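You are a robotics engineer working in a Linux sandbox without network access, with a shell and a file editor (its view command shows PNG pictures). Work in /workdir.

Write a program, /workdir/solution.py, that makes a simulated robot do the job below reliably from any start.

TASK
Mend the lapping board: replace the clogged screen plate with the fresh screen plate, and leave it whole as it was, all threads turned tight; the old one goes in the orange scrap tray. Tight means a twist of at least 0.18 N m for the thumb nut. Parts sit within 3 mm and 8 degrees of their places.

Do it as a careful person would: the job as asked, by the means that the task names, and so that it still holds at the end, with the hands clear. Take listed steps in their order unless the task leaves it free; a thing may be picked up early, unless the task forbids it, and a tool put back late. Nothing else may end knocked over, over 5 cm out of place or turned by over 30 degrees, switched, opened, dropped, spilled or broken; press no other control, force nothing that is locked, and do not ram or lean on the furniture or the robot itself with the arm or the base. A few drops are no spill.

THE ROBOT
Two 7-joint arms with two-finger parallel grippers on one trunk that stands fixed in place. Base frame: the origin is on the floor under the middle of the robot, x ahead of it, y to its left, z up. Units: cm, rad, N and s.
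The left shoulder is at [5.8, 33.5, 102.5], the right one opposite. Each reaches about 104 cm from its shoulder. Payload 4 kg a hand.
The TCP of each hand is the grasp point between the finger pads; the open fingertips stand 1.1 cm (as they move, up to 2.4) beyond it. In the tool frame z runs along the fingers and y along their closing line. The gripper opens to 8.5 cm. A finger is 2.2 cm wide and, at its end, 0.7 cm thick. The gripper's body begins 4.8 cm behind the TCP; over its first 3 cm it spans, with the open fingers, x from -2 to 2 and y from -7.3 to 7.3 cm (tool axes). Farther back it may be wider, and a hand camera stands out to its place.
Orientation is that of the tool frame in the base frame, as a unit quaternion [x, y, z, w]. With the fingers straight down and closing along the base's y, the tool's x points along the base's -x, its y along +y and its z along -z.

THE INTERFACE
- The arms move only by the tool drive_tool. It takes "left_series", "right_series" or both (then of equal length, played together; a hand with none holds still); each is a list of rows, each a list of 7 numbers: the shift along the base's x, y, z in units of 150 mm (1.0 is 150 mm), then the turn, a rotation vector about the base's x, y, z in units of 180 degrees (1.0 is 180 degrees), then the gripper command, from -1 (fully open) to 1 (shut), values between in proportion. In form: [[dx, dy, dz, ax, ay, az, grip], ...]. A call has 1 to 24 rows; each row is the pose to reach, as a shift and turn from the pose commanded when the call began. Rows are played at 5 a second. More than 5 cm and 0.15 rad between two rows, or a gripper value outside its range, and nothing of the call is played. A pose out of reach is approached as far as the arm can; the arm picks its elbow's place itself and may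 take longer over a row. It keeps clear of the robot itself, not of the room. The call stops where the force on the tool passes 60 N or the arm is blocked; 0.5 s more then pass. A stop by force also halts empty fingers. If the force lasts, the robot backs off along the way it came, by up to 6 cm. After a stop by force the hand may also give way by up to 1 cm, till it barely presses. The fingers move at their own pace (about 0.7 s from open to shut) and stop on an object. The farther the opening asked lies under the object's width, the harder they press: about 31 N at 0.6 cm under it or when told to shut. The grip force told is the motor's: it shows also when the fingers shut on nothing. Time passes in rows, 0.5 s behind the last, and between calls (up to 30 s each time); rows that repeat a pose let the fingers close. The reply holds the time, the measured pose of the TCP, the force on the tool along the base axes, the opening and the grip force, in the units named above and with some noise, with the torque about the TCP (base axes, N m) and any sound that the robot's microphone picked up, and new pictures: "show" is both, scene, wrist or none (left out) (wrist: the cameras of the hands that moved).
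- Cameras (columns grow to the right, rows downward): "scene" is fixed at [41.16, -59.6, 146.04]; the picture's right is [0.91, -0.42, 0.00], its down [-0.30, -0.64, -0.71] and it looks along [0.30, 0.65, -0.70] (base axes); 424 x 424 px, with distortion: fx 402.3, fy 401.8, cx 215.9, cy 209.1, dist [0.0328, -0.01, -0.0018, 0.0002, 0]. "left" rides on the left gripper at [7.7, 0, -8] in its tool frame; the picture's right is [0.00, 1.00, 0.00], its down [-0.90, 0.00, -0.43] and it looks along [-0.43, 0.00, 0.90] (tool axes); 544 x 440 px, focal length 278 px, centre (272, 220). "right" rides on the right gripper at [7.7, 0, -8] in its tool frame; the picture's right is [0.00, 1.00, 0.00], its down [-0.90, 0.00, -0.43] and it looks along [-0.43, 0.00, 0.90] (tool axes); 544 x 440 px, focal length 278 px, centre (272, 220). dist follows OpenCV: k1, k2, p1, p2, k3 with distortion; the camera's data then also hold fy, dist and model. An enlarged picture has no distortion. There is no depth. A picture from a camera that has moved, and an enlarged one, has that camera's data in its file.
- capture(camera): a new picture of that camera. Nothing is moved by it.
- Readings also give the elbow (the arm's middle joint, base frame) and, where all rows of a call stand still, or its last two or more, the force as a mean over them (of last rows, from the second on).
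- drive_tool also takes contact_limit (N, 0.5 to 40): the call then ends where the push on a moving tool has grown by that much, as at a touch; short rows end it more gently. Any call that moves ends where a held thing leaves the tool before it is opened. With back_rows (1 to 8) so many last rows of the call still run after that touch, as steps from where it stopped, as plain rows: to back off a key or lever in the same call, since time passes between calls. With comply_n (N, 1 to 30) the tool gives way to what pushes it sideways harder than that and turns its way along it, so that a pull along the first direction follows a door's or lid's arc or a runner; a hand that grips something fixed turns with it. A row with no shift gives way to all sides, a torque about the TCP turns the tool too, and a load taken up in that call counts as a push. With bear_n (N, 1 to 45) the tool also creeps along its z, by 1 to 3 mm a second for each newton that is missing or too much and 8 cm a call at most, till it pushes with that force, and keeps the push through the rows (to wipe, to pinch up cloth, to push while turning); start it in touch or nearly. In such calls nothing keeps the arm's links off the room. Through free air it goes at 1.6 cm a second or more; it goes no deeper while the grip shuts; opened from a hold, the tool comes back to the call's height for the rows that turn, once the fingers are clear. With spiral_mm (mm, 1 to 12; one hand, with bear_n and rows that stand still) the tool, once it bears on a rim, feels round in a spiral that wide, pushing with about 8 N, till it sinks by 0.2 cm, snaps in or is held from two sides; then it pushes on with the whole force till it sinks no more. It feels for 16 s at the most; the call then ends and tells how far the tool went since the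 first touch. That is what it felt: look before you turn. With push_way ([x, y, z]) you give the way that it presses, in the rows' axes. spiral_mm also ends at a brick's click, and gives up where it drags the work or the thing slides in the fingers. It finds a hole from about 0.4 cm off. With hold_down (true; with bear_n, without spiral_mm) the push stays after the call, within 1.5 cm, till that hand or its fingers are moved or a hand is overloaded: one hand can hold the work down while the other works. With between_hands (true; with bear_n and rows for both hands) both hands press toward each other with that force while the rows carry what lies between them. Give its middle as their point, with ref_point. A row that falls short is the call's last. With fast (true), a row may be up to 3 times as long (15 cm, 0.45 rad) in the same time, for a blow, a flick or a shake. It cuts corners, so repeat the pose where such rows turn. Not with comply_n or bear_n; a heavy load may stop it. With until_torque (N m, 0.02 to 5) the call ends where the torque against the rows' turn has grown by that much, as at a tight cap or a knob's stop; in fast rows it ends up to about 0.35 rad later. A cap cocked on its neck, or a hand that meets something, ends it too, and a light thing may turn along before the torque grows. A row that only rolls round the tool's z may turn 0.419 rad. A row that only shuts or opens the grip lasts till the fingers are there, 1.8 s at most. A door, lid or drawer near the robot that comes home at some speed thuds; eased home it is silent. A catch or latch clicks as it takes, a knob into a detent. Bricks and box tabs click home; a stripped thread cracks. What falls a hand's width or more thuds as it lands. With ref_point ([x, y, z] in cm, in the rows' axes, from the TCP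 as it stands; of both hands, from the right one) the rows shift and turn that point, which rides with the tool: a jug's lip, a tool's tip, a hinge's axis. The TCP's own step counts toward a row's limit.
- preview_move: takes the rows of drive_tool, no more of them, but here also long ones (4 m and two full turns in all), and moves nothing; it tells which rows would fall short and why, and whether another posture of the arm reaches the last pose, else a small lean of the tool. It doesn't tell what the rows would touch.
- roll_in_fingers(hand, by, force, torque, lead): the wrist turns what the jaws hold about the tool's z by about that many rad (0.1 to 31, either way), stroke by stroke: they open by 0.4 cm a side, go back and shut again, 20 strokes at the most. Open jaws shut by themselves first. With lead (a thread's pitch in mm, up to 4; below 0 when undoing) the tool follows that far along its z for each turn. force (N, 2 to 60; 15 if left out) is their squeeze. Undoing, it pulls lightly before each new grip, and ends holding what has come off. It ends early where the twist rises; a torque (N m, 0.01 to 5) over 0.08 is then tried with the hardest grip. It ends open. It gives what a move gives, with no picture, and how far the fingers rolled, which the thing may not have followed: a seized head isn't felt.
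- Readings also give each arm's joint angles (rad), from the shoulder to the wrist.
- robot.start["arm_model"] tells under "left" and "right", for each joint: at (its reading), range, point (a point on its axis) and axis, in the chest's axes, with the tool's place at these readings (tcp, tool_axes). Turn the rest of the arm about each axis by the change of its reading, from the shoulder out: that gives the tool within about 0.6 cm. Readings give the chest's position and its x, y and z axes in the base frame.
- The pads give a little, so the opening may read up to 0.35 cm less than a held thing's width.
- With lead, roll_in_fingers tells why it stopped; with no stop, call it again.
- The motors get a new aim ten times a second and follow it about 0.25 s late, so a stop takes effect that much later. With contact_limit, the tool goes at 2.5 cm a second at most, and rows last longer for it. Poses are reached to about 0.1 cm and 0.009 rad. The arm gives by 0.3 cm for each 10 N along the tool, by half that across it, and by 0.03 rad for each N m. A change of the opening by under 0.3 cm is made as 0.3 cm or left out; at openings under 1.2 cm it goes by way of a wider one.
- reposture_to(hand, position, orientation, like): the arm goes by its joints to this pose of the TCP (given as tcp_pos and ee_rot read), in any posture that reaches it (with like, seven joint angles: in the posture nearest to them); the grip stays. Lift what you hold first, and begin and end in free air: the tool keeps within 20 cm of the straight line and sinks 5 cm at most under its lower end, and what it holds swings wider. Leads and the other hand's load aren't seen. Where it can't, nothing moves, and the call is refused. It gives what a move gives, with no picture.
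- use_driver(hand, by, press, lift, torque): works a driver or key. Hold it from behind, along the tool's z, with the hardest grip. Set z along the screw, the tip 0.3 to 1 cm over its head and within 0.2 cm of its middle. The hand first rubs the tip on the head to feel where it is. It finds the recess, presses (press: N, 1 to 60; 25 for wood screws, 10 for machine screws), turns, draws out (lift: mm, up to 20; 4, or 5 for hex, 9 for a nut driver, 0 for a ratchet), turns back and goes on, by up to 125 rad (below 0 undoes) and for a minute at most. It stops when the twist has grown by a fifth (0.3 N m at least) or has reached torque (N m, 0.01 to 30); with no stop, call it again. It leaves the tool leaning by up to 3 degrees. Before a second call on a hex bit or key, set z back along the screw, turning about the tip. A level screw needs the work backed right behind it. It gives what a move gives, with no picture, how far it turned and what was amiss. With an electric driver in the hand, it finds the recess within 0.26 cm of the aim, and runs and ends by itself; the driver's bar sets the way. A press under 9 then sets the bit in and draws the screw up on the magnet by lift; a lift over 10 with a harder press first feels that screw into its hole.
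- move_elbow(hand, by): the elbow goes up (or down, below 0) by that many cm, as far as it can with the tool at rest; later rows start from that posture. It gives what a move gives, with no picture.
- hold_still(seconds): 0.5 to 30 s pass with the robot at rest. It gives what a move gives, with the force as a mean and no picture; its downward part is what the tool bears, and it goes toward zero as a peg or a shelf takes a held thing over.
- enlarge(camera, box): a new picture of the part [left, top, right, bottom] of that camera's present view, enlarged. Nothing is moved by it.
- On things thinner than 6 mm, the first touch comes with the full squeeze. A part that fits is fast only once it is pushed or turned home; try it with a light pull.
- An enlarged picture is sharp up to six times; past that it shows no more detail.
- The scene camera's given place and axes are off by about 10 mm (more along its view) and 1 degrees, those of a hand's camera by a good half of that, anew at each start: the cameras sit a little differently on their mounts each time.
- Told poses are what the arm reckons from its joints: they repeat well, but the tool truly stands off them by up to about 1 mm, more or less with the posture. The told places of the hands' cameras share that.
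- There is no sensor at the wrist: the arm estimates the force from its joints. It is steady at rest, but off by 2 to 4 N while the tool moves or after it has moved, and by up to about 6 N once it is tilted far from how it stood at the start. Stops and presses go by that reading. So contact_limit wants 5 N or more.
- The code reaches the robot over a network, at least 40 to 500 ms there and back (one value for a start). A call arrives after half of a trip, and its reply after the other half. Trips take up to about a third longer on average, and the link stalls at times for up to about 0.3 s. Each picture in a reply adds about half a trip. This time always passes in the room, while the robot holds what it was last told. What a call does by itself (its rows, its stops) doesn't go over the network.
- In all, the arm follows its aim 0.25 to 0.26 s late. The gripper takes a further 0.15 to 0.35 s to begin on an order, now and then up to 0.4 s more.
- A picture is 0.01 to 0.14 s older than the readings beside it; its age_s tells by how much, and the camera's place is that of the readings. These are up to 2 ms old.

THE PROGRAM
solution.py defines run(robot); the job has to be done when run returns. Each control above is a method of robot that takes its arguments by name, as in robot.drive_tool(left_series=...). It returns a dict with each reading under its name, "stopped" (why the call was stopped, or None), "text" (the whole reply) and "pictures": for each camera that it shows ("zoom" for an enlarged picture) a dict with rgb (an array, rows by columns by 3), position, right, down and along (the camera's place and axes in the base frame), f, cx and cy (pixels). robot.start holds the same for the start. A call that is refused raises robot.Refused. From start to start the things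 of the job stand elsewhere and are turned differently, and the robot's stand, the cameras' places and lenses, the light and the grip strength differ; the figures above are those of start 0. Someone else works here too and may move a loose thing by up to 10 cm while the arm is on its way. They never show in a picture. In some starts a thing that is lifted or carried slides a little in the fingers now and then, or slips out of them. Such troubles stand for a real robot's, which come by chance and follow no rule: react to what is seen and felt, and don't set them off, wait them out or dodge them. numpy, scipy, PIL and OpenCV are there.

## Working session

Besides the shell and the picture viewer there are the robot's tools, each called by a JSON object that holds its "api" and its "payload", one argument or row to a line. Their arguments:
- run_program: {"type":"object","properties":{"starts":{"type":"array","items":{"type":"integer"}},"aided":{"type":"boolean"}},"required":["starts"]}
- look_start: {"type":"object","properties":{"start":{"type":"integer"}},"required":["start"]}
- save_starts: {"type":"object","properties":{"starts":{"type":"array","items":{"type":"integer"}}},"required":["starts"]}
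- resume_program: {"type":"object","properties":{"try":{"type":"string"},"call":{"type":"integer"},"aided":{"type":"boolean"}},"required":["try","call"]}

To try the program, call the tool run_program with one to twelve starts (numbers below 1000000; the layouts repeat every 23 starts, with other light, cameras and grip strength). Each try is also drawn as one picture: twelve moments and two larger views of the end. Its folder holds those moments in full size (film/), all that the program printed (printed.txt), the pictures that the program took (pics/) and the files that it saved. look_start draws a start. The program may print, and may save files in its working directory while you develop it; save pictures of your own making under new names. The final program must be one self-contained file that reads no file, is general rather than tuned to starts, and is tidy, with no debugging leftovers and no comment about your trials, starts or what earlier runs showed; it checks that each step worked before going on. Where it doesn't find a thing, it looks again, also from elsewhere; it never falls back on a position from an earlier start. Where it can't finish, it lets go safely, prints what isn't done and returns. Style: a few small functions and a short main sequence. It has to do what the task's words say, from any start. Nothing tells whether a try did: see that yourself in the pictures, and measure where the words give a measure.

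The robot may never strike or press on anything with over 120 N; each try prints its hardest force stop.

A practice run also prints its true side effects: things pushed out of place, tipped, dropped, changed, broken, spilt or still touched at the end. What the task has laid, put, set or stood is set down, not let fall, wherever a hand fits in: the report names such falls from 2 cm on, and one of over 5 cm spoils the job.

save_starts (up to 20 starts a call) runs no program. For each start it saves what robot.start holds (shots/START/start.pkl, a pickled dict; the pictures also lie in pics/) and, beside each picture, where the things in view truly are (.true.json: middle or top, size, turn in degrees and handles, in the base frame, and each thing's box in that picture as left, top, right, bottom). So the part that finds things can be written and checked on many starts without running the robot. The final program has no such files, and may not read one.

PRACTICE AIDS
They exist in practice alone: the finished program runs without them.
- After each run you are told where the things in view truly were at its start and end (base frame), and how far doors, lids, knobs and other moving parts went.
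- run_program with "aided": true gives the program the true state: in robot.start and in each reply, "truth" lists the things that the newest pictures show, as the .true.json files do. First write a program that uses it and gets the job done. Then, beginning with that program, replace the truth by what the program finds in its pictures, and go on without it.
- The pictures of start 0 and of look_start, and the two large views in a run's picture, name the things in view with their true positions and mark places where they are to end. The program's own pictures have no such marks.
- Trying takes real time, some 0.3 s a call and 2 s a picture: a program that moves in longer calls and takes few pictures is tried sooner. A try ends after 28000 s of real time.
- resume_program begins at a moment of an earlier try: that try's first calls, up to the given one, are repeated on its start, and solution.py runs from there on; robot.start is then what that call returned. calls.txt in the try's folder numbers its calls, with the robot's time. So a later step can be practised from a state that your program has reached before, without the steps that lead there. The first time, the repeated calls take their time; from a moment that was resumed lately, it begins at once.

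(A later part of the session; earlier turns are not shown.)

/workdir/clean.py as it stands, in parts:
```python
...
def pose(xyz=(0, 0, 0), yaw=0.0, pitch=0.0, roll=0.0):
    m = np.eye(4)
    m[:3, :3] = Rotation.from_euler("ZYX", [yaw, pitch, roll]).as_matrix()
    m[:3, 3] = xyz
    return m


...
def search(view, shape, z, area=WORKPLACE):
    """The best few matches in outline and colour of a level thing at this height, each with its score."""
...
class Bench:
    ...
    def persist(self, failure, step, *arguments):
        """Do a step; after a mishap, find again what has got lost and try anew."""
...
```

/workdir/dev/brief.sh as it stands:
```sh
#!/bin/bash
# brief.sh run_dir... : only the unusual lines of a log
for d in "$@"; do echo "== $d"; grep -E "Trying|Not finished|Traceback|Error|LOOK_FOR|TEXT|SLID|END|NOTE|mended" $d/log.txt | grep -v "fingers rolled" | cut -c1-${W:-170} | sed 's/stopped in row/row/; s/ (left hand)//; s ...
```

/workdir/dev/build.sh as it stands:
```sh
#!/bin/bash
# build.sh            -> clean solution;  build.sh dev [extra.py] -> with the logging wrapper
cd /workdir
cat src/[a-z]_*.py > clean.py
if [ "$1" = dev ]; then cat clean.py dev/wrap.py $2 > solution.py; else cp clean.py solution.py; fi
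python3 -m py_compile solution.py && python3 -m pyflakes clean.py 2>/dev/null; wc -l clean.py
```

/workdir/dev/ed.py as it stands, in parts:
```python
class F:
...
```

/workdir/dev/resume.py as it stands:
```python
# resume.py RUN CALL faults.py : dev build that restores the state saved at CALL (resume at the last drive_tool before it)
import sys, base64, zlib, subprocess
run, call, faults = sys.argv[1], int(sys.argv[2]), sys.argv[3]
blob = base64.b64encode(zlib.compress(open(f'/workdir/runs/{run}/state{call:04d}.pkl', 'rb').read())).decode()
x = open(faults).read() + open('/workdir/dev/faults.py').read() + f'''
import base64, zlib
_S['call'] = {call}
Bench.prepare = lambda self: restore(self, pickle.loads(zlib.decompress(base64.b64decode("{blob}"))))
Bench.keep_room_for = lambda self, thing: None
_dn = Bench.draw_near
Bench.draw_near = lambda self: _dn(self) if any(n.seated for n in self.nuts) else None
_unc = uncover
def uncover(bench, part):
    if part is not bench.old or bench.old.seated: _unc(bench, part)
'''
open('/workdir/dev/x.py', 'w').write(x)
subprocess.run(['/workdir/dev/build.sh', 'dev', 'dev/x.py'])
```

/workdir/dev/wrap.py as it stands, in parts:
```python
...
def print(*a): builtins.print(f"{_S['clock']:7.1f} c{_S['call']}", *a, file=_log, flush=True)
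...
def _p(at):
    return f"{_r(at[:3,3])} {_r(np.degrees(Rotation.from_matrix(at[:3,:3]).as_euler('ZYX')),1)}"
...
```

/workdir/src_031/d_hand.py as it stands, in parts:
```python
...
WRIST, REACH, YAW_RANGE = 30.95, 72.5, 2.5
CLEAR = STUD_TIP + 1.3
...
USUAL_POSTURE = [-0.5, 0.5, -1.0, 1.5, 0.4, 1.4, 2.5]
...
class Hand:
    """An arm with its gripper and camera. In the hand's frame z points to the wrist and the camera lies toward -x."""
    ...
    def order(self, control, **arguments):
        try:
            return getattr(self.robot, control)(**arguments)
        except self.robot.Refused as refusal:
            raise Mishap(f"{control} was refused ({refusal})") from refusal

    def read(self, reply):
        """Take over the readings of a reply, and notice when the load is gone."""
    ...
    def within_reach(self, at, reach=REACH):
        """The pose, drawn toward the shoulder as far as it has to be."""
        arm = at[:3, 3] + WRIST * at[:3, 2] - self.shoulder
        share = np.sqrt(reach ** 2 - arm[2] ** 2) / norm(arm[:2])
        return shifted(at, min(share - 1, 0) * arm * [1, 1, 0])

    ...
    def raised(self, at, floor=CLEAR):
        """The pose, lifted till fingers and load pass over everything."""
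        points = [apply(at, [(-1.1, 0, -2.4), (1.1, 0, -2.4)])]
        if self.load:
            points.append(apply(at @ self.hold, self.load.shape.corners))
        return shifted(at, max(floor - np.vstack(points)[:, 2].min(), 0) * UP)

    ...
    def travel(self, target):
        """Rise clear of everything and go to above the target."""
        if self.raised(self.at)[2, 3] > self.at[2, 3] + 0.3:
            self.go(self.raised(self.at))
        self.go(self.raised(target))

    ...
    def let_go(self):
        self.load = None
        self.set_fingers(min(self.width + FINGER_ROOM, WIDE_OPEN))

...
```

{"api": "run_program", "payload": {
  "starts": [207,208,209,210,211,212,213,214,215,216]
}}

```text
start 207: the program ran to its end; ended at 1376 s after 532 calls; force stops 0; side effects: none; picture: runs/034_start207/film.png
truly, at the start (base frame, cm): lapping board middle [65.9, 7.5, 77.5], turned -106.0 degrees; fresh screen plate middle [71.6, 25.5, 75.6], turned -18.0 degrees; guide fence middle [65.9, 7.5, 78.0], turned -106.0 degrees; screen clamp middle [68.7, 17.1, 77.6], turned -106.0 degrees; nylon collar middle [68.7, 17.1, 79.4], turned -106.0 degrees; screen clamp middle [63.1, -2.1, 77.6], turned -106.0 degrees; nylon collar middle [63.1, -2.1, 79.4], turned -106.0 degrees; thumb nut middle [68.7, 17.1, 80.5], turned -106.0 degrees; thumb nut middle [63.1, -2.1, 80.5], turned -106.0 degrees; clogged screen plate middle [65.9, 7.5, 76.6], turned -106.0 degrees; orange scrap tray top [72.6, -21.3, 74.4], turned 62.0 degrees; scrap tray middle [72.6, -21.3, 75.4], turned 62.0 degrees; plate rest middle [71.6, 25.5, 74.6], turned -108.0 degrees; wax band pattern middle [64.9, -48.7, 76.3], turned -90.0 degrees; wax band pattern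 middle [64.9, -52.9, 76.3], turned -90.0 degrees; wax signet pattern middle [69.5, -52.9, 76.4], turned -90.0 degrees
truly, at the end (base frame, cm): lapping board middle [65.9, 7.5, 77.5], turned -106.0 degrees; fresh screen plate middle [65.9, 7.5, 76.6], turned -107.0 degrees; guide fence middle [65.9, 7.6, 78.0], turned -106.0 degrees; screen clamp middle [68.7, 17.2, 77.6], turned -107.0 degrees; nylon collar middle [68.8, 17.2, 79.4], turned -106.0 degrees; screen clamp middle [63.1, -2.1, 77.6], turned -107.0 degrees; nylon collar middle [63.1, -2.0, 79.4], turned -105.0 degrees; thumb nut middle [68.7, 17.1, 80.5], turned -18.0 degrees; thumb nut middle [63.1, -2.1, 80.5], turned 30.0 degrees; clogged screen plate middle [71.8, -21.0, 74.8], turned -28.0 degrees; orange scrap tray top [72.6, -21.4, 74.4], turned 62.0 degrees; wax band pattern middle [64.9, -48.7, 76.3], turned -90.0 degrees; wax band pattern middle [64.9, -52.9, 76.3], turned -90.0 degrees; wax band pattern middle [64.9, -57.1, 76.3], turned -90.0 degrees; wax signet pattern middle [69.5, -48.7, 76.4], turned -90.0 degrees; wax signet pattern middle [69.5, -52.9, 76.4], turned -90.0 degrees
Trying again: the clogged screen plate has left the fingers.
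The board is mended.

start 208: the program ran to its end; ended at 1297 s after 552 calls; force stops 0; side effects: none; picture: runs/034_start208/film.png
truly, at the start (base frame, cm): lapping board middle [67.9, 8.7, 77.5], turned -84.0 degrees; fresh screen plate middle [68.7, 27.4, 75.6], turned 3.0 degrees; guide fence middle [67.9, 8.7, 78.0], turned -84.0 degrees; screen clamp middle [66.9, 18.6, 77.6], turned -84.0 degrees; nylon collar middle [66.9, 18.6, 79.4], turned -84.0 degrees; screen clamp middle [68.9, -1.3, 77.6], turned -84.0 degrees; nylon collar middle [68.9, -1.3, 79.4], turned -84.0 degrees; thumb nut middle [66.9, 18.6, 80.5], turned -84.0 degrees; thumb nut middle [68.9, -1.3, 80.5], turned -84.0 degrees; clogged screen plate middle [67.9, 8.7, 76.6], turned -84.0 degrees; orange scrap tray top [74.5, -25.0, 74.4], turned -90.0 degrees; plate rest middle [68.7, 27.4, 74.6], turned -87.0 degrees; scrap tray middle [74.5, -25.0, 75.4], turned -90.0 degrees; wax band pattern middle [69.9, -43.7, 76.3], turned -90.0 degrees; wax signet pattern middle [74.5, -43.7, 76.4], turned -90.0 degrees; wax band pattern middle [69.9, -47.9, 76.3], turned -90.0 degrees
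truly, at the end (base frame, cm): lapping board middle [67.7, 8.6, 77.5], turned -85.0 degrees; fresh screen plate middle [67.8, 8.6, 76.6], turned -86.0 degrees; guide fence middle [67.8, 8.6, 78.0], turned -86.0 degrees; screen clamp middle [66.9, 18.6, 77.6], turned -86.0 degrees; nylon collar middle [66.9, 18.6, 79.4], turned -86.0 degrees; screen clamp middle [68.5, -1.4, 77.6], turned -85.0 degrees; nylon collar middle [68.6, -1.4, 79.4], turned -93.0 degrees; thumb nut middle [66.9, 18.6, 80.5], turned 72.0 degrees; thumb nut middle [68.5, -1.4, 80.5], turned 14.0 degrees; clogged screen plate middle [74.4, -25.1, 74.8], turned 180.0 degrees; orange scrap tray top [74.6, -25.0, 74.4], turned -90.0 degrees; wax band pattern middle [69.9, -43.7, 76.3], turned -90.0 degrees; wax band pattern middle [69.9, -47.9, 76.3], turned -90.0 degrees; plate rest middle [68.8, 27.5, 74.6], turned -87.0 degrees; wax signet pattern middle [74.5, -43.7, 76.4], turned -90.0 degrees; wax signet pattern middle [74.5, -47.9, 76.4], turned -90.0 degrees
Trying again: the screen clamp has left the fingers.
The board is mended.

start 209: the program ran to its end; ended at 1258 s after 546 calls; force stops 0; side effects: none; picture: runs/034_start209/film.png
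truly, at the start (base frame, cm): lapping board middle [72.3, 12.7, 77.5], turned -108.0 degrees; fresh screen plate middle [78.9, 38.9, 75.6], turned -18.0 degrees; guide fence middle [72.3, 12.7, 78.0], turned -108.0 degrees; screen clamp middle [75.4, 22.2, 77.6], turned -108.0 degrees; nylon collar middle [75.4, 22.2, 79.4], turned -108.0 degrees; screen clamp middle [69.1, 3.2, 77.6], turned -108.0 degrees; nylon collar middle [69.1, 3.2, 79.4], turned -108.0 degrees; thumb nut middle [75.4, 22.2, 80.5], turned -108.0 degrees; thumb nut middle [69.1, 3.2, 80.5], turned -108.0 degrees; clogged screen plate middle [72.3, 12.7, 76.6], turned -108.0 degrees; orange scrap tray top [69.5, -15.0, 74.4], turned -90.0 degrees; scrap tray middle [69.5, -15.0, 75.4], turned -90.0 degrees; wax band pattern middle [64.9, -33.7, 76.3], turned -90.0 degrees; plate rest middle [78.9, 38.9, 74.6], turned -108.0 degrees; wax signet pattern middle [69.5, -33.7, 76.4], turned -90.0 degrees; wax band pattern middle [64.9, -37.9, 76.3], turned -90.0 degrees
truly, at the end (base frame, cm): lapping board middle [72.1, 12.8, 77.5], turned -108.0 degrees; fresh screen plate middle [72.2, 12.7, 76.6], turned 72.0 degrees; guide fence middle [72.1, 12.9, 78.0], turned -108.0 degrees; screen clamp middle [75.2, 22.4, 77.6], turned -107.0 degrees; nylon collar middle [75.2, 22.3, 79.4], turned -104.0 degrees; screen clamp middle [69.1, 3.2, 77.6], turned 72.0 degrees; nylon collar middle [69.1, 3.3, 79.4], turned -108.0 degrees; thumb nut middle [75.2, 22.3, 80.5], turned -20.0 degrees; thumb nut middle [69.1, 3.3, 80.5], turned 29.0 degrees; clogged screen plate middle [69.4, -15.1, 74.8], turned 180.0 degrees; orange scrap tray top [69.6, -15.1, 74.4], turned -90.0 degrees; wax band pattern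 middle [64.9, -42.1, 76.3], turned -90.0 degrees; wax band pattern middle [64.9, -37.9, 76.3], turned -90.0 degrees; wax band pattern middle [64.9, -33.7, 76.3], turned -90.0 degrees; wax signet pattern middle [69.5, -42.1, 76.4], turned -90.0 degrees; wax signet pattern middle [69.5, -37.9, 76.4], turned -90.0 degrees
The board is mended.

start 210: the program ran to its end; ended at 1211 s after 523 calls; force stops 0; side effects: none; picture: runs/034_start210/film.png
truly, at the start (base frame, cm): lapping board middle [67.7, 7.4, 77.5], turned -102.0 degrees; fresh screen plate middle [71.5, 34.2, 75.6], turned -12.0 degrees; guide fence middle [67.7, 7.4, 78.0], turned -102.0 degrees; screen clamp middle [69.9, 17.2, 77.6], turned -102.0 degrees; nylon collar middle [69.9, 17.2, 79.4], turned -102.0 degrees; screen clamp middle [65.6, -2.3, 77.6], turned -102.0 degrees; nylon collar middle [65.6, -2.3, 79.4], turned -102.0 degrees; thumb nut middle [69.9, 17.2, 80.5], turned -102.0 degrees; thumb nut middle [65.6, -2.3, 80.5], turned -102.0 degrees; clogged screen plate middle [67.7, 7.4, 76.6], turned -102.0 degrees; orange scrap tray top [69.5, -20.0, 74.4], turned -90.0 degrees; plate rest middle [71.5, 34.2, 74.6], turned -102.0 degrees; scrap tray middle [69.5, -20.0, 75.4], turned -90.0 degrees; wax band pattern middle [64.9, -38.7, 76.3], turned -90.0 degrees
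truly, at the end (base frame, cm): lapping board middle [67.7, 7.4, 77.5], turned -102.0 degrees; fresh screen plate middle [67.7, 7.4, 76.6], turned -102.0 degrees; guide fence middle [67.7, 7.4, 78.0], turned -103.0 degrees; screen clamp middle [69.9, 17.3, 77.6], turned -102.0 degrees; nylon collar middle [69.9, 17.2, 79.4], turned -127.0 degrees; screen clamp middle [65.5, -2.4, 77.6], turned -102.0 degrees; nylon collar middle [65.6, -2.4, 79.4], turned -92.0 degrees; thumb nut middle [69.8, 17.2, 80.5], turned -16.0 degrees; thumb nut middle [65.6, -2.3, 80.5], turned -24.0 degrees; clogged screen plate middle [69.5, -20.0, 74.8], turned 180.0 degrees; orange scrap tray top [69.5, -20.0, 74.4], turned -90.0 degrees; wax band pattern middle [64.9, -38.7, 76.3], turned -90.0 degrees; wax signet pattern middle [69.5, -38.7, 76.4], turned -90.0 degrees; pattern block middle [69.5, -45.0, 74.8], turned -90.0 degrees; wax bezel pattern middle [74.1, -42.9, 76.6], turned -90.0 degrees; wax bezel pattern middle [74.1, -38.7, 76.6], turned -90.0 degrees
The board is mended.

start 211: the program ran to its end; ended at 1223 s after 524 calls; force stops 0; side effects: none; picture: runs/034_start211/film.png
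truly, at the start (base frame, cm): lapping board middle [73.1, 12.6, 77.5], turned -91.0 degrees; fresh screen plate middle [65.9, 30.4, 75.6], turned 3.0 degrees; guide fence middle [73.1, 12.6, 78.0], turned -91.0 degrees; screen clamp middle [73.4, 22.6, 77.6], turned -91.0 degrees; nylon collar middle [73.4, 22.6, 79.4], turned -91.0 degrees; screen clamp middle [72.8, 2.6, 77.6], turned -91.0 degrees; nylon collar middle [72.8, 2.6, 79.4], turned -91.0 degrees; thumb nut middle [73.4, 22.6, 80.5], turned -91.0 degrees; thumb nut middle [72.8, 2.6, 80.5], turned -91.0 degrees; clogged screen plate middle [73.1, 12.6, 76.6], turned -91.0 degrees; orange scrap tray top [69.5, -20.0, 74.4], turned -90.0 degrees; plate rest middle [65.9, 30.4, 74.6], turned -87.0 degrees; scrap tray middle [69.5, -20.0, 75.4], turned -90.0 degrees; wax band pattern middle [64.9, -38.7, 76.3], turned -90.0 degrees
truly, at the end (base frame, cm): lapping board middle [71.0, 12.7, 77.5], turned -101.0 degrees; fresh screen plate middle [70.9, 12.7, 76.6], turned 79.0 degrees; guide fence middle [71.0, 12.7, 78.0], turned -101.0 degrees; screen clamp middle [72.9, 22.5, 77.6], turned -101.0 degrees; nylon collar middle [73.0, 22.4, 79.4], turned -100.0 degrees; screen clamp middle [69.0, 2.8, 77.6], turned -101.0 degrees; nylon collar middle [69.1, 2.8, 79.4], turned -99.0 degrees; thumb nut middle [72.9, 22.5, 80.5], turned -3.0 degrees; thumb nut middle [69.0, 2.9, 80.5], turned 15.0 degrees; clogged screen plate middle [69.5, -20.2, 74.8], turned -180.0 degrees; orange scrap tray top [69.6, -20.1, 74.4], turned -90.0 degrees; wax band pattern middle [64.9, -42.9, 76.3], turned -90.0 degrees; wax band pattern middle [64.9, -38.7, 76.3], turned -90.0 degrees; wax band pattern middle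 [64.9, -47.1, 76.3], turned -90.0 degrees; wax band pattern middle [64.9, -51.3, 76.3], turned -90.0 degrees; wax signet pattern middle [69.5, -42.9, 76.4], turned -90.0 degrees
The board is mended.

start 212: the program ran to its end; ended at 1210 s after 522 calls; force stops 0; side effects: none; picture: runs/034_start212/film.png
truly, at the start (base frame, cm): lapping board middle [67.8, -2.3, 77.5], turned -95.0 degrees; fresh screen plate middle [68.4, 24.8, 75.6], turned -5.0 degrees; guide fence middle [67.8, -2.3, 78.0], turned -95.0 degrees; screen clamp middle [68.8, 7.7, 77.6], turned -95.0 degrees; nylon collar middle [68.8, 7.7, 79.4], turned -95.0 degrees; screen clamp middle [66.9, -12.2, 77.6], turned -95.0 degrees; nylon collar middle [66.9, -12.2, 79.4], turned -95.0 degrees; thumb nut middle [68.8, 7.7, 80.5], turned -95.0 degrees; thumb nut middle [66.9, -12.2, 80.5], turned -95.0 degrees; clogged screen plate middle [67.8, -2.3, 76.6], turned -95.0 degrees; orange scrap tray top [69.5, -30.0, 74.4], turned -90.0 degrees; scrap tray middle [69.5, -30.0, 75.4], turned -90.0 degrees; wax band pattern middle [64.9, -48.7, 76.3], turned -90.0 degrees; wax band pattern middle [64.9, -52.9, 76.3], turned -90.0 degrees; wax signet pattern middle [69.5, -48.7, 76.4], turned -90.0 degrees; wax signet pattern middle [69.5, -52.9, 76.4], turned -90.0 degrees
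truly, at the end (base frame, cm): lapping board middle [67.8, -2.3, 77.5], turned -95.0 degrees; fresh screen plate middle [67.8, -2.3, 76.6], turned -95.0 degrees; guide fence middle [67.9, -2.2, 78.0], turned -95.0 degrees; screen clamp middle [68.7, 7.8, 77.6], turned -95.0 degrees; nylon collar middle [68.7, 7.7, 79.4], turned -90.0 degrees; screen clamp middle [66.9, -12.3, 77.6], turned -95.0 degrees; nylon collar middle [66.9, -12.2, 79.4], turned -94.0 degrees; thumb nut middle [68.7, 7.7, 80.5], turned 61.0 degrees; thumb nut middle [66.9, -12.2, 80.5], turned -2.0 degrees; clogged screen plate middle [69.5, -30.0, 74.8], turned 0.0 degrees; orange scrap tray top [69.5, -30.0, 74.4], turned -90.0 degrees; wax band pattern middle [64.9, -48.7, 76.3], turned -90.0 degrees; wax band pattern middle [64.9, -52.9, 76.3], turned -90.0 degrees; wax band pattern middle [64.9, -57.1, 76.3], turned -90.0 degrees; wax signet pattern middle [69.5, -48.7, 76.4], turned -90.0 degrees; wax signet pattern middle [69.5, -52.9, 76.4], turned -90.0 degrees
The board is mended.

start 213: the program ran to its end; ended at 1631 s after 758 calls; force stops 0; side effects: none; picture: runs/034_start213/film.png
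truly, at the start (base frame, cm): lapping board middle [62.1, 8.2, 77.5], turned -103.0 degrees; fresh screen plate middle [66.4, 34.9, 75.6], turned -13.0 degrees; guide fence middle [62.1, 8.2, 78.0], turned -103.0 degrees; screen clamp middle [64.4, 17.9, 77.6], turned -103.0 degrees; nylon collar middle [64.4, 17.9, 79.4], turned -103.0 degrees; screen clamp middle [59.7, -1.6, 77.6], turned -103.0 degrees; nylon collar middle [59.7, -1.6, 79.4], turned -103.0 degrees; thumb nut middle [64.4, 17.9, 80.5], turned -103.0 degrees; thumb nut middle [59.7, -1.6, 80.5], turned -103.0 degrees; clogged screen plate middle [62.1, 8.2, 76.6], turned -103.0 degrees; orange scrap tray top [69.5, -15.0, 74.4], turned -90.0 degrees; wax band pattern middle [64.9, -33.7, 76.3], turned -90.0 degrees; scrap tray middle [69.5, -15.0, 75.4], turned -90.0 degrees; wax signet pattern middle [69.5, -33.7, 76.4], turned -90.0 degrees; wax band pattern middle [64.9, -37.9, 76.3], turned -90.0 degrees; plate rest middle [66.4, 34.9, 74.6], turned -103.0 degrees
truly, at the end (base frame, cm): lapping board middle [62.1, 8.2, 77.5], turned -103.0 degrees; fresh screen plate middle [62.1, 8.1, 76.6], turned -103.0 degrees; guide fence middle [62.1, 8.2, 78.0], turned -104.0 degrees; screen clamp middle [64.4, 18.0, 77.6], turned -104.0 degrees; nylon collar middle [64.4, 17.8, 79.4], turned -130.0 degrees; screen clamp middle [59.8, -1.6, 77.6], turned -103.0 degrees; nylon collar middle [59.7, -1.6, 79.4], turned -5.0 degrees; thumb nut middle [64.4, 17.9, 80.5], turned 105.0 degrees; thumb nut middle [59.7, -1.6, 81.1], turned 43.0 degrees; clogged screen plate middle [69.5, -15.0, 74.8], turned 0.0 degrees; orange scrap tray top [69.5, -15.0, 74.4], turned -90.0 degrees; wax band pattern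 middle [64.9, -33.7, 76.3], turned -90.0 degrees; wax signet pattern middle [69.5, -42.1, 76.4], turned -90.0 degrees; wax signet pattern middle [69.5, -37.9, 76.4], turned -90.0 degrees; plate rest middle [66.5, 34.9, 74.6], turned -103.0 degrees; wax signet pattern middle [69.5, -33.7, 76.4], turned -90.0 degrees
Trying again: the fingers have not got the nylon collar.
Trying again: the nylon collar was not where it was expected.
Trying again: the fingers met something above the nylon collar.
Trying again: the right arm falls short.
Trying again: the right arm falls short.
Trying again: the right arm falls short.
Trying again: the right arm falls short.
Trying again: the right arm falls short.
Trying again: the right arm falls short.
Trying again: the right arm falls short.
Trying again: the right arm falls short.
Not finished: a thumb nut is not tight. Not on the board: nothing.

start 214: the program ran to its end; ended at 1107 s after 485 calls; force stops 0; side effects: none; picture: runs/034_start214/film.png
truly, at the start (base frame, cm): lapping board middle [68.0, 19.8, 77.5], turned -100.0 degrees; fresh screen plate middle [75.8, 38.0, 75.6], turned -10.0 degrees; guide fence middle [68.0, 19.8, 78.0], turned -100.0 degrees; screen clamp middle [69.8, 29.6, 77.6], turned -100.0 degrees; nylon collar middle [69.8, 29.6, 79.4], turned -100.0 degrees; screen clamp middle [66.3, 9.9, 77.6], turned -100.0 degrees; nylon collar middle [66.3, 9.9, 79.4], turned -100.0 degrees; thumb nut middle [69.8, 29.6, 80.5], turned -100.0 degrees; thumb nut middle [66.3, 9.9, 80.5], turned -100.0 degrees; clogged screen plate middle [68.0, 19.8, 76.6], turned -100.0 degrees; orange scrap tray top [73.2, -9.1, 74.4], turned 83.0 degrees; scrap tray middle [73.2, -9.1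, 75.4], turned 83.0 degrees; wax band pattern middle [64.9, -38.7, 76.3], turned -90.0 degrees
truly, at the end (base frame, cm): lapping board middle [68.0, 19.8, 77.5], turned -100.0 degrees; fresh screen plate middle [68.1, 19.9, 76.6], turned -100.0 degrees; guide fence middle [68.0, 19.8, 78.0], turned -100.0 degrees; screen clamp middle [69.8, 29.7, 77.6], turned -100.0 degrees; nylon collar middle [69.8, 29.7, 79.4], turned -94.0 degrees; screen clamp middle [66.4, 9.9, 77.6], turned -100.0 degrees; nylon collar middle [66.3, 10.0, 79.4], turned -94.0 degrees; thumb nut middle [69.8, 29.6, 80.5], turned 49.0 degrees; thumb nut middle [66.3, 9.9, 80.5], turned 48.0 degrees; clogged screen plate middle [73.1, -9.1, 74.8], turned -7.0 degrees; orange scrap tray top [73.3, -9.2, 74.4], turned 83.0 degrees; plate rest middle [75.9, 38.1, 74.6], turned -100.0 degrees
The board is mended.

start 215: the program ran to its end; ended at 1174 s after 516 calls; force stops 0; side effects: none; picture: runs/034_start215/film.png
truly, at the start (base frame, cm): lapping board middle [58.8, 6.4, 77.5], turned -94.0 degrees; fresh screen plate middle [63.9, 25.3, 75.6], turned -3.0 degrees; guide fence middle [58.8, 6.4, 78.0], turned -94.0 degrees; screen clamp middle [59.5, 16.4, 77.6], turned -94.0 degrees; nylon collar middle [59.5, 16.4, 79.4], turned -94.0 degrees; screen clamp middle [58.1, -3.6, 77.6], turned -94.0 degrees; nylon collar middle [58.1, -3.6, 79.4], turned -94.0 degrees; thumb nut middle [59.5, 16.4, 80.5], turned -94.0 degrees; thumb nut middle [58.1, -3.6, 80.5], turned -94.0 degrees; clogged screen plate middle [58.8, 6.4, 76.6], turned -94.0 degrees; orange scrap tray top [69.5, -20.0, 74.4], turned -90.0 degrees; plate rest middle [63.9, 25.3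, 74.6], turned -93.0 degrees; wax band pattern middle [64.9, -38.7, 76.3], turned -90.0 degrees; scrap tray middle [69.5, -20.0, 75.4], turned -90.0 degrees; wax signet pattern middle [69.5, -38.7, 76.4], turned -90.0 degrees; wax band pattern middle [64.9, -42.9, 76.3], turned -90.0 degrees
truly, at the end (base frame, cm): lapping board middle [58.8, 6.4, 77.5], turned -94.0 degrees; fresh screen plate middle [58.8, 6.4, 76.6], turned -94.0 degrees; guide fence middle [58.8, 6.4, 78.0], turned -94.0 degrees; screen clamp middle [59.5, 16.4, 77.6], turned -94.0 degrees; nylon collar middle [59.5, 16.4, 79.4], turned -86.0 degrees; screen clamp middle [58.1, -3.7, 77.6], turned -93.0 degrees; nylon collar middle [58.1, -3.6, 79.4], turned -88.0 degrees; thumb nut middle [59.4, 16.4, 80.5], turned 9.0 degrees; thumb nut middle [58.1, -3.6, 80.5], turned -6.0 degrees; clogged screen plate middle [69.6, -20.0, 74.8], turned 180.0 degrees; orange scrap tray top [69.5, -20.0, 74.4], turned -90.0 degrees; plate rest middle [64.0, 25.4, 74.6], turned -93.0 degrees; scrap tray middle [69.5, -20.0, 75.4], turned -90.0 degrees
The board is mended.

start 216: the program ran to its end; ended at 1177 s after 530 calls; force stops 0; side effects: none; picture: runs/034_start216/film.png
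truly, at the start (base frame, cm): lapping board middle [69.8, -2.7, 77.5], turned -96.0 degrees; fresh screen plate middle [70.7, 24.3, 75.6], turned -6.0 degrees; guide fence middle [69.8, -2.7, 78.0], turned -96.0 degrees; screen clamp middle [70.9, 7.2, 77.6], turned -96.0 degrees; nylon collar middle [70.9, 7.2, 79.4], turned -96.0 degrees; screen clamp middle [68.8, -12.7, 77.6], turned -96.0 degrees; nylon collar middle [68.8, -12.7, 79.4], turned -96.0 degrees; thumb nut middle [70.9, 7.2, 80.5], turned -96.0 degrees; thumb nut middle [68.8, -12.7, 80.5], turned -96.0 degrees; clogged screen plate middle [69.8, -2.7, 76.6], turned -96.0 degrees; orange scrap tray top [69.5, -25.0, 74.4], turned -90.0 degrees; scrap tray middle [69.5, -25.0, 75.4], turned -90.0 degrees; wax band pattern middle [64.9, -43.7, 76.3], turned -90.0 degrees; wax signet pattern middle [69.5, -43.7, 76.4], turned -90.0 degrees; wax band pattern middle [64.9, -47.9, 76.3], turned -90.0 degrees; plate rest middle [70.7, 24.3, 74.6], turned -96.0 degrees
truly, at the end (base frame, cm): lapping board middle [69.8, -2.7, 77.5], turned -96.0 degrees; fresh screen plate middle [69.7, -2.8, 76.6], turned -96.0 degrees; guide fence middle [69.9, -2.8, 78.0], turned -96.0 degrees; screen clamp middle [70.9, 7.3, 77.6], turned -96.0 degrees; nylon collar middle [70.9, 7.2, 79.4], turned -94.0 degrees; screen clamp middle [68.7, -12.7, 77.6], turned -96.0 degrees; nylon collar middle [68.7, -12.7, 79.4], turned -91.0 degrees; thumb nut middle [70.9, 7.2, 80.5], turned 1.0 degrees; thumb nut middle [68.8, -12.7, 80.5], turned 42.0 degrees; clogged screen plate middle [69.6, -24.9, 74.8], turned -180.0 degrees; orange scrap tray top [69.6, -25.0, 74.4], turned -90.0 degrees; wax band pattern middle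 [64.9, -43.7, 76.3], turned -90.0 degrees; wax band pattern middle [64.9, -47.9, 76.3], turned -90.0 degrees; wax band pattern middle [64.9, -52.1, 76.3], turned -90.0 degrees; wax band pattern middle [64.9, -56.3, 76.3], turned -90.0 degrees; wax signet pattern middle [69.5, -43.7, 76.4], turned -90.0 degrees
The board is mended.
```

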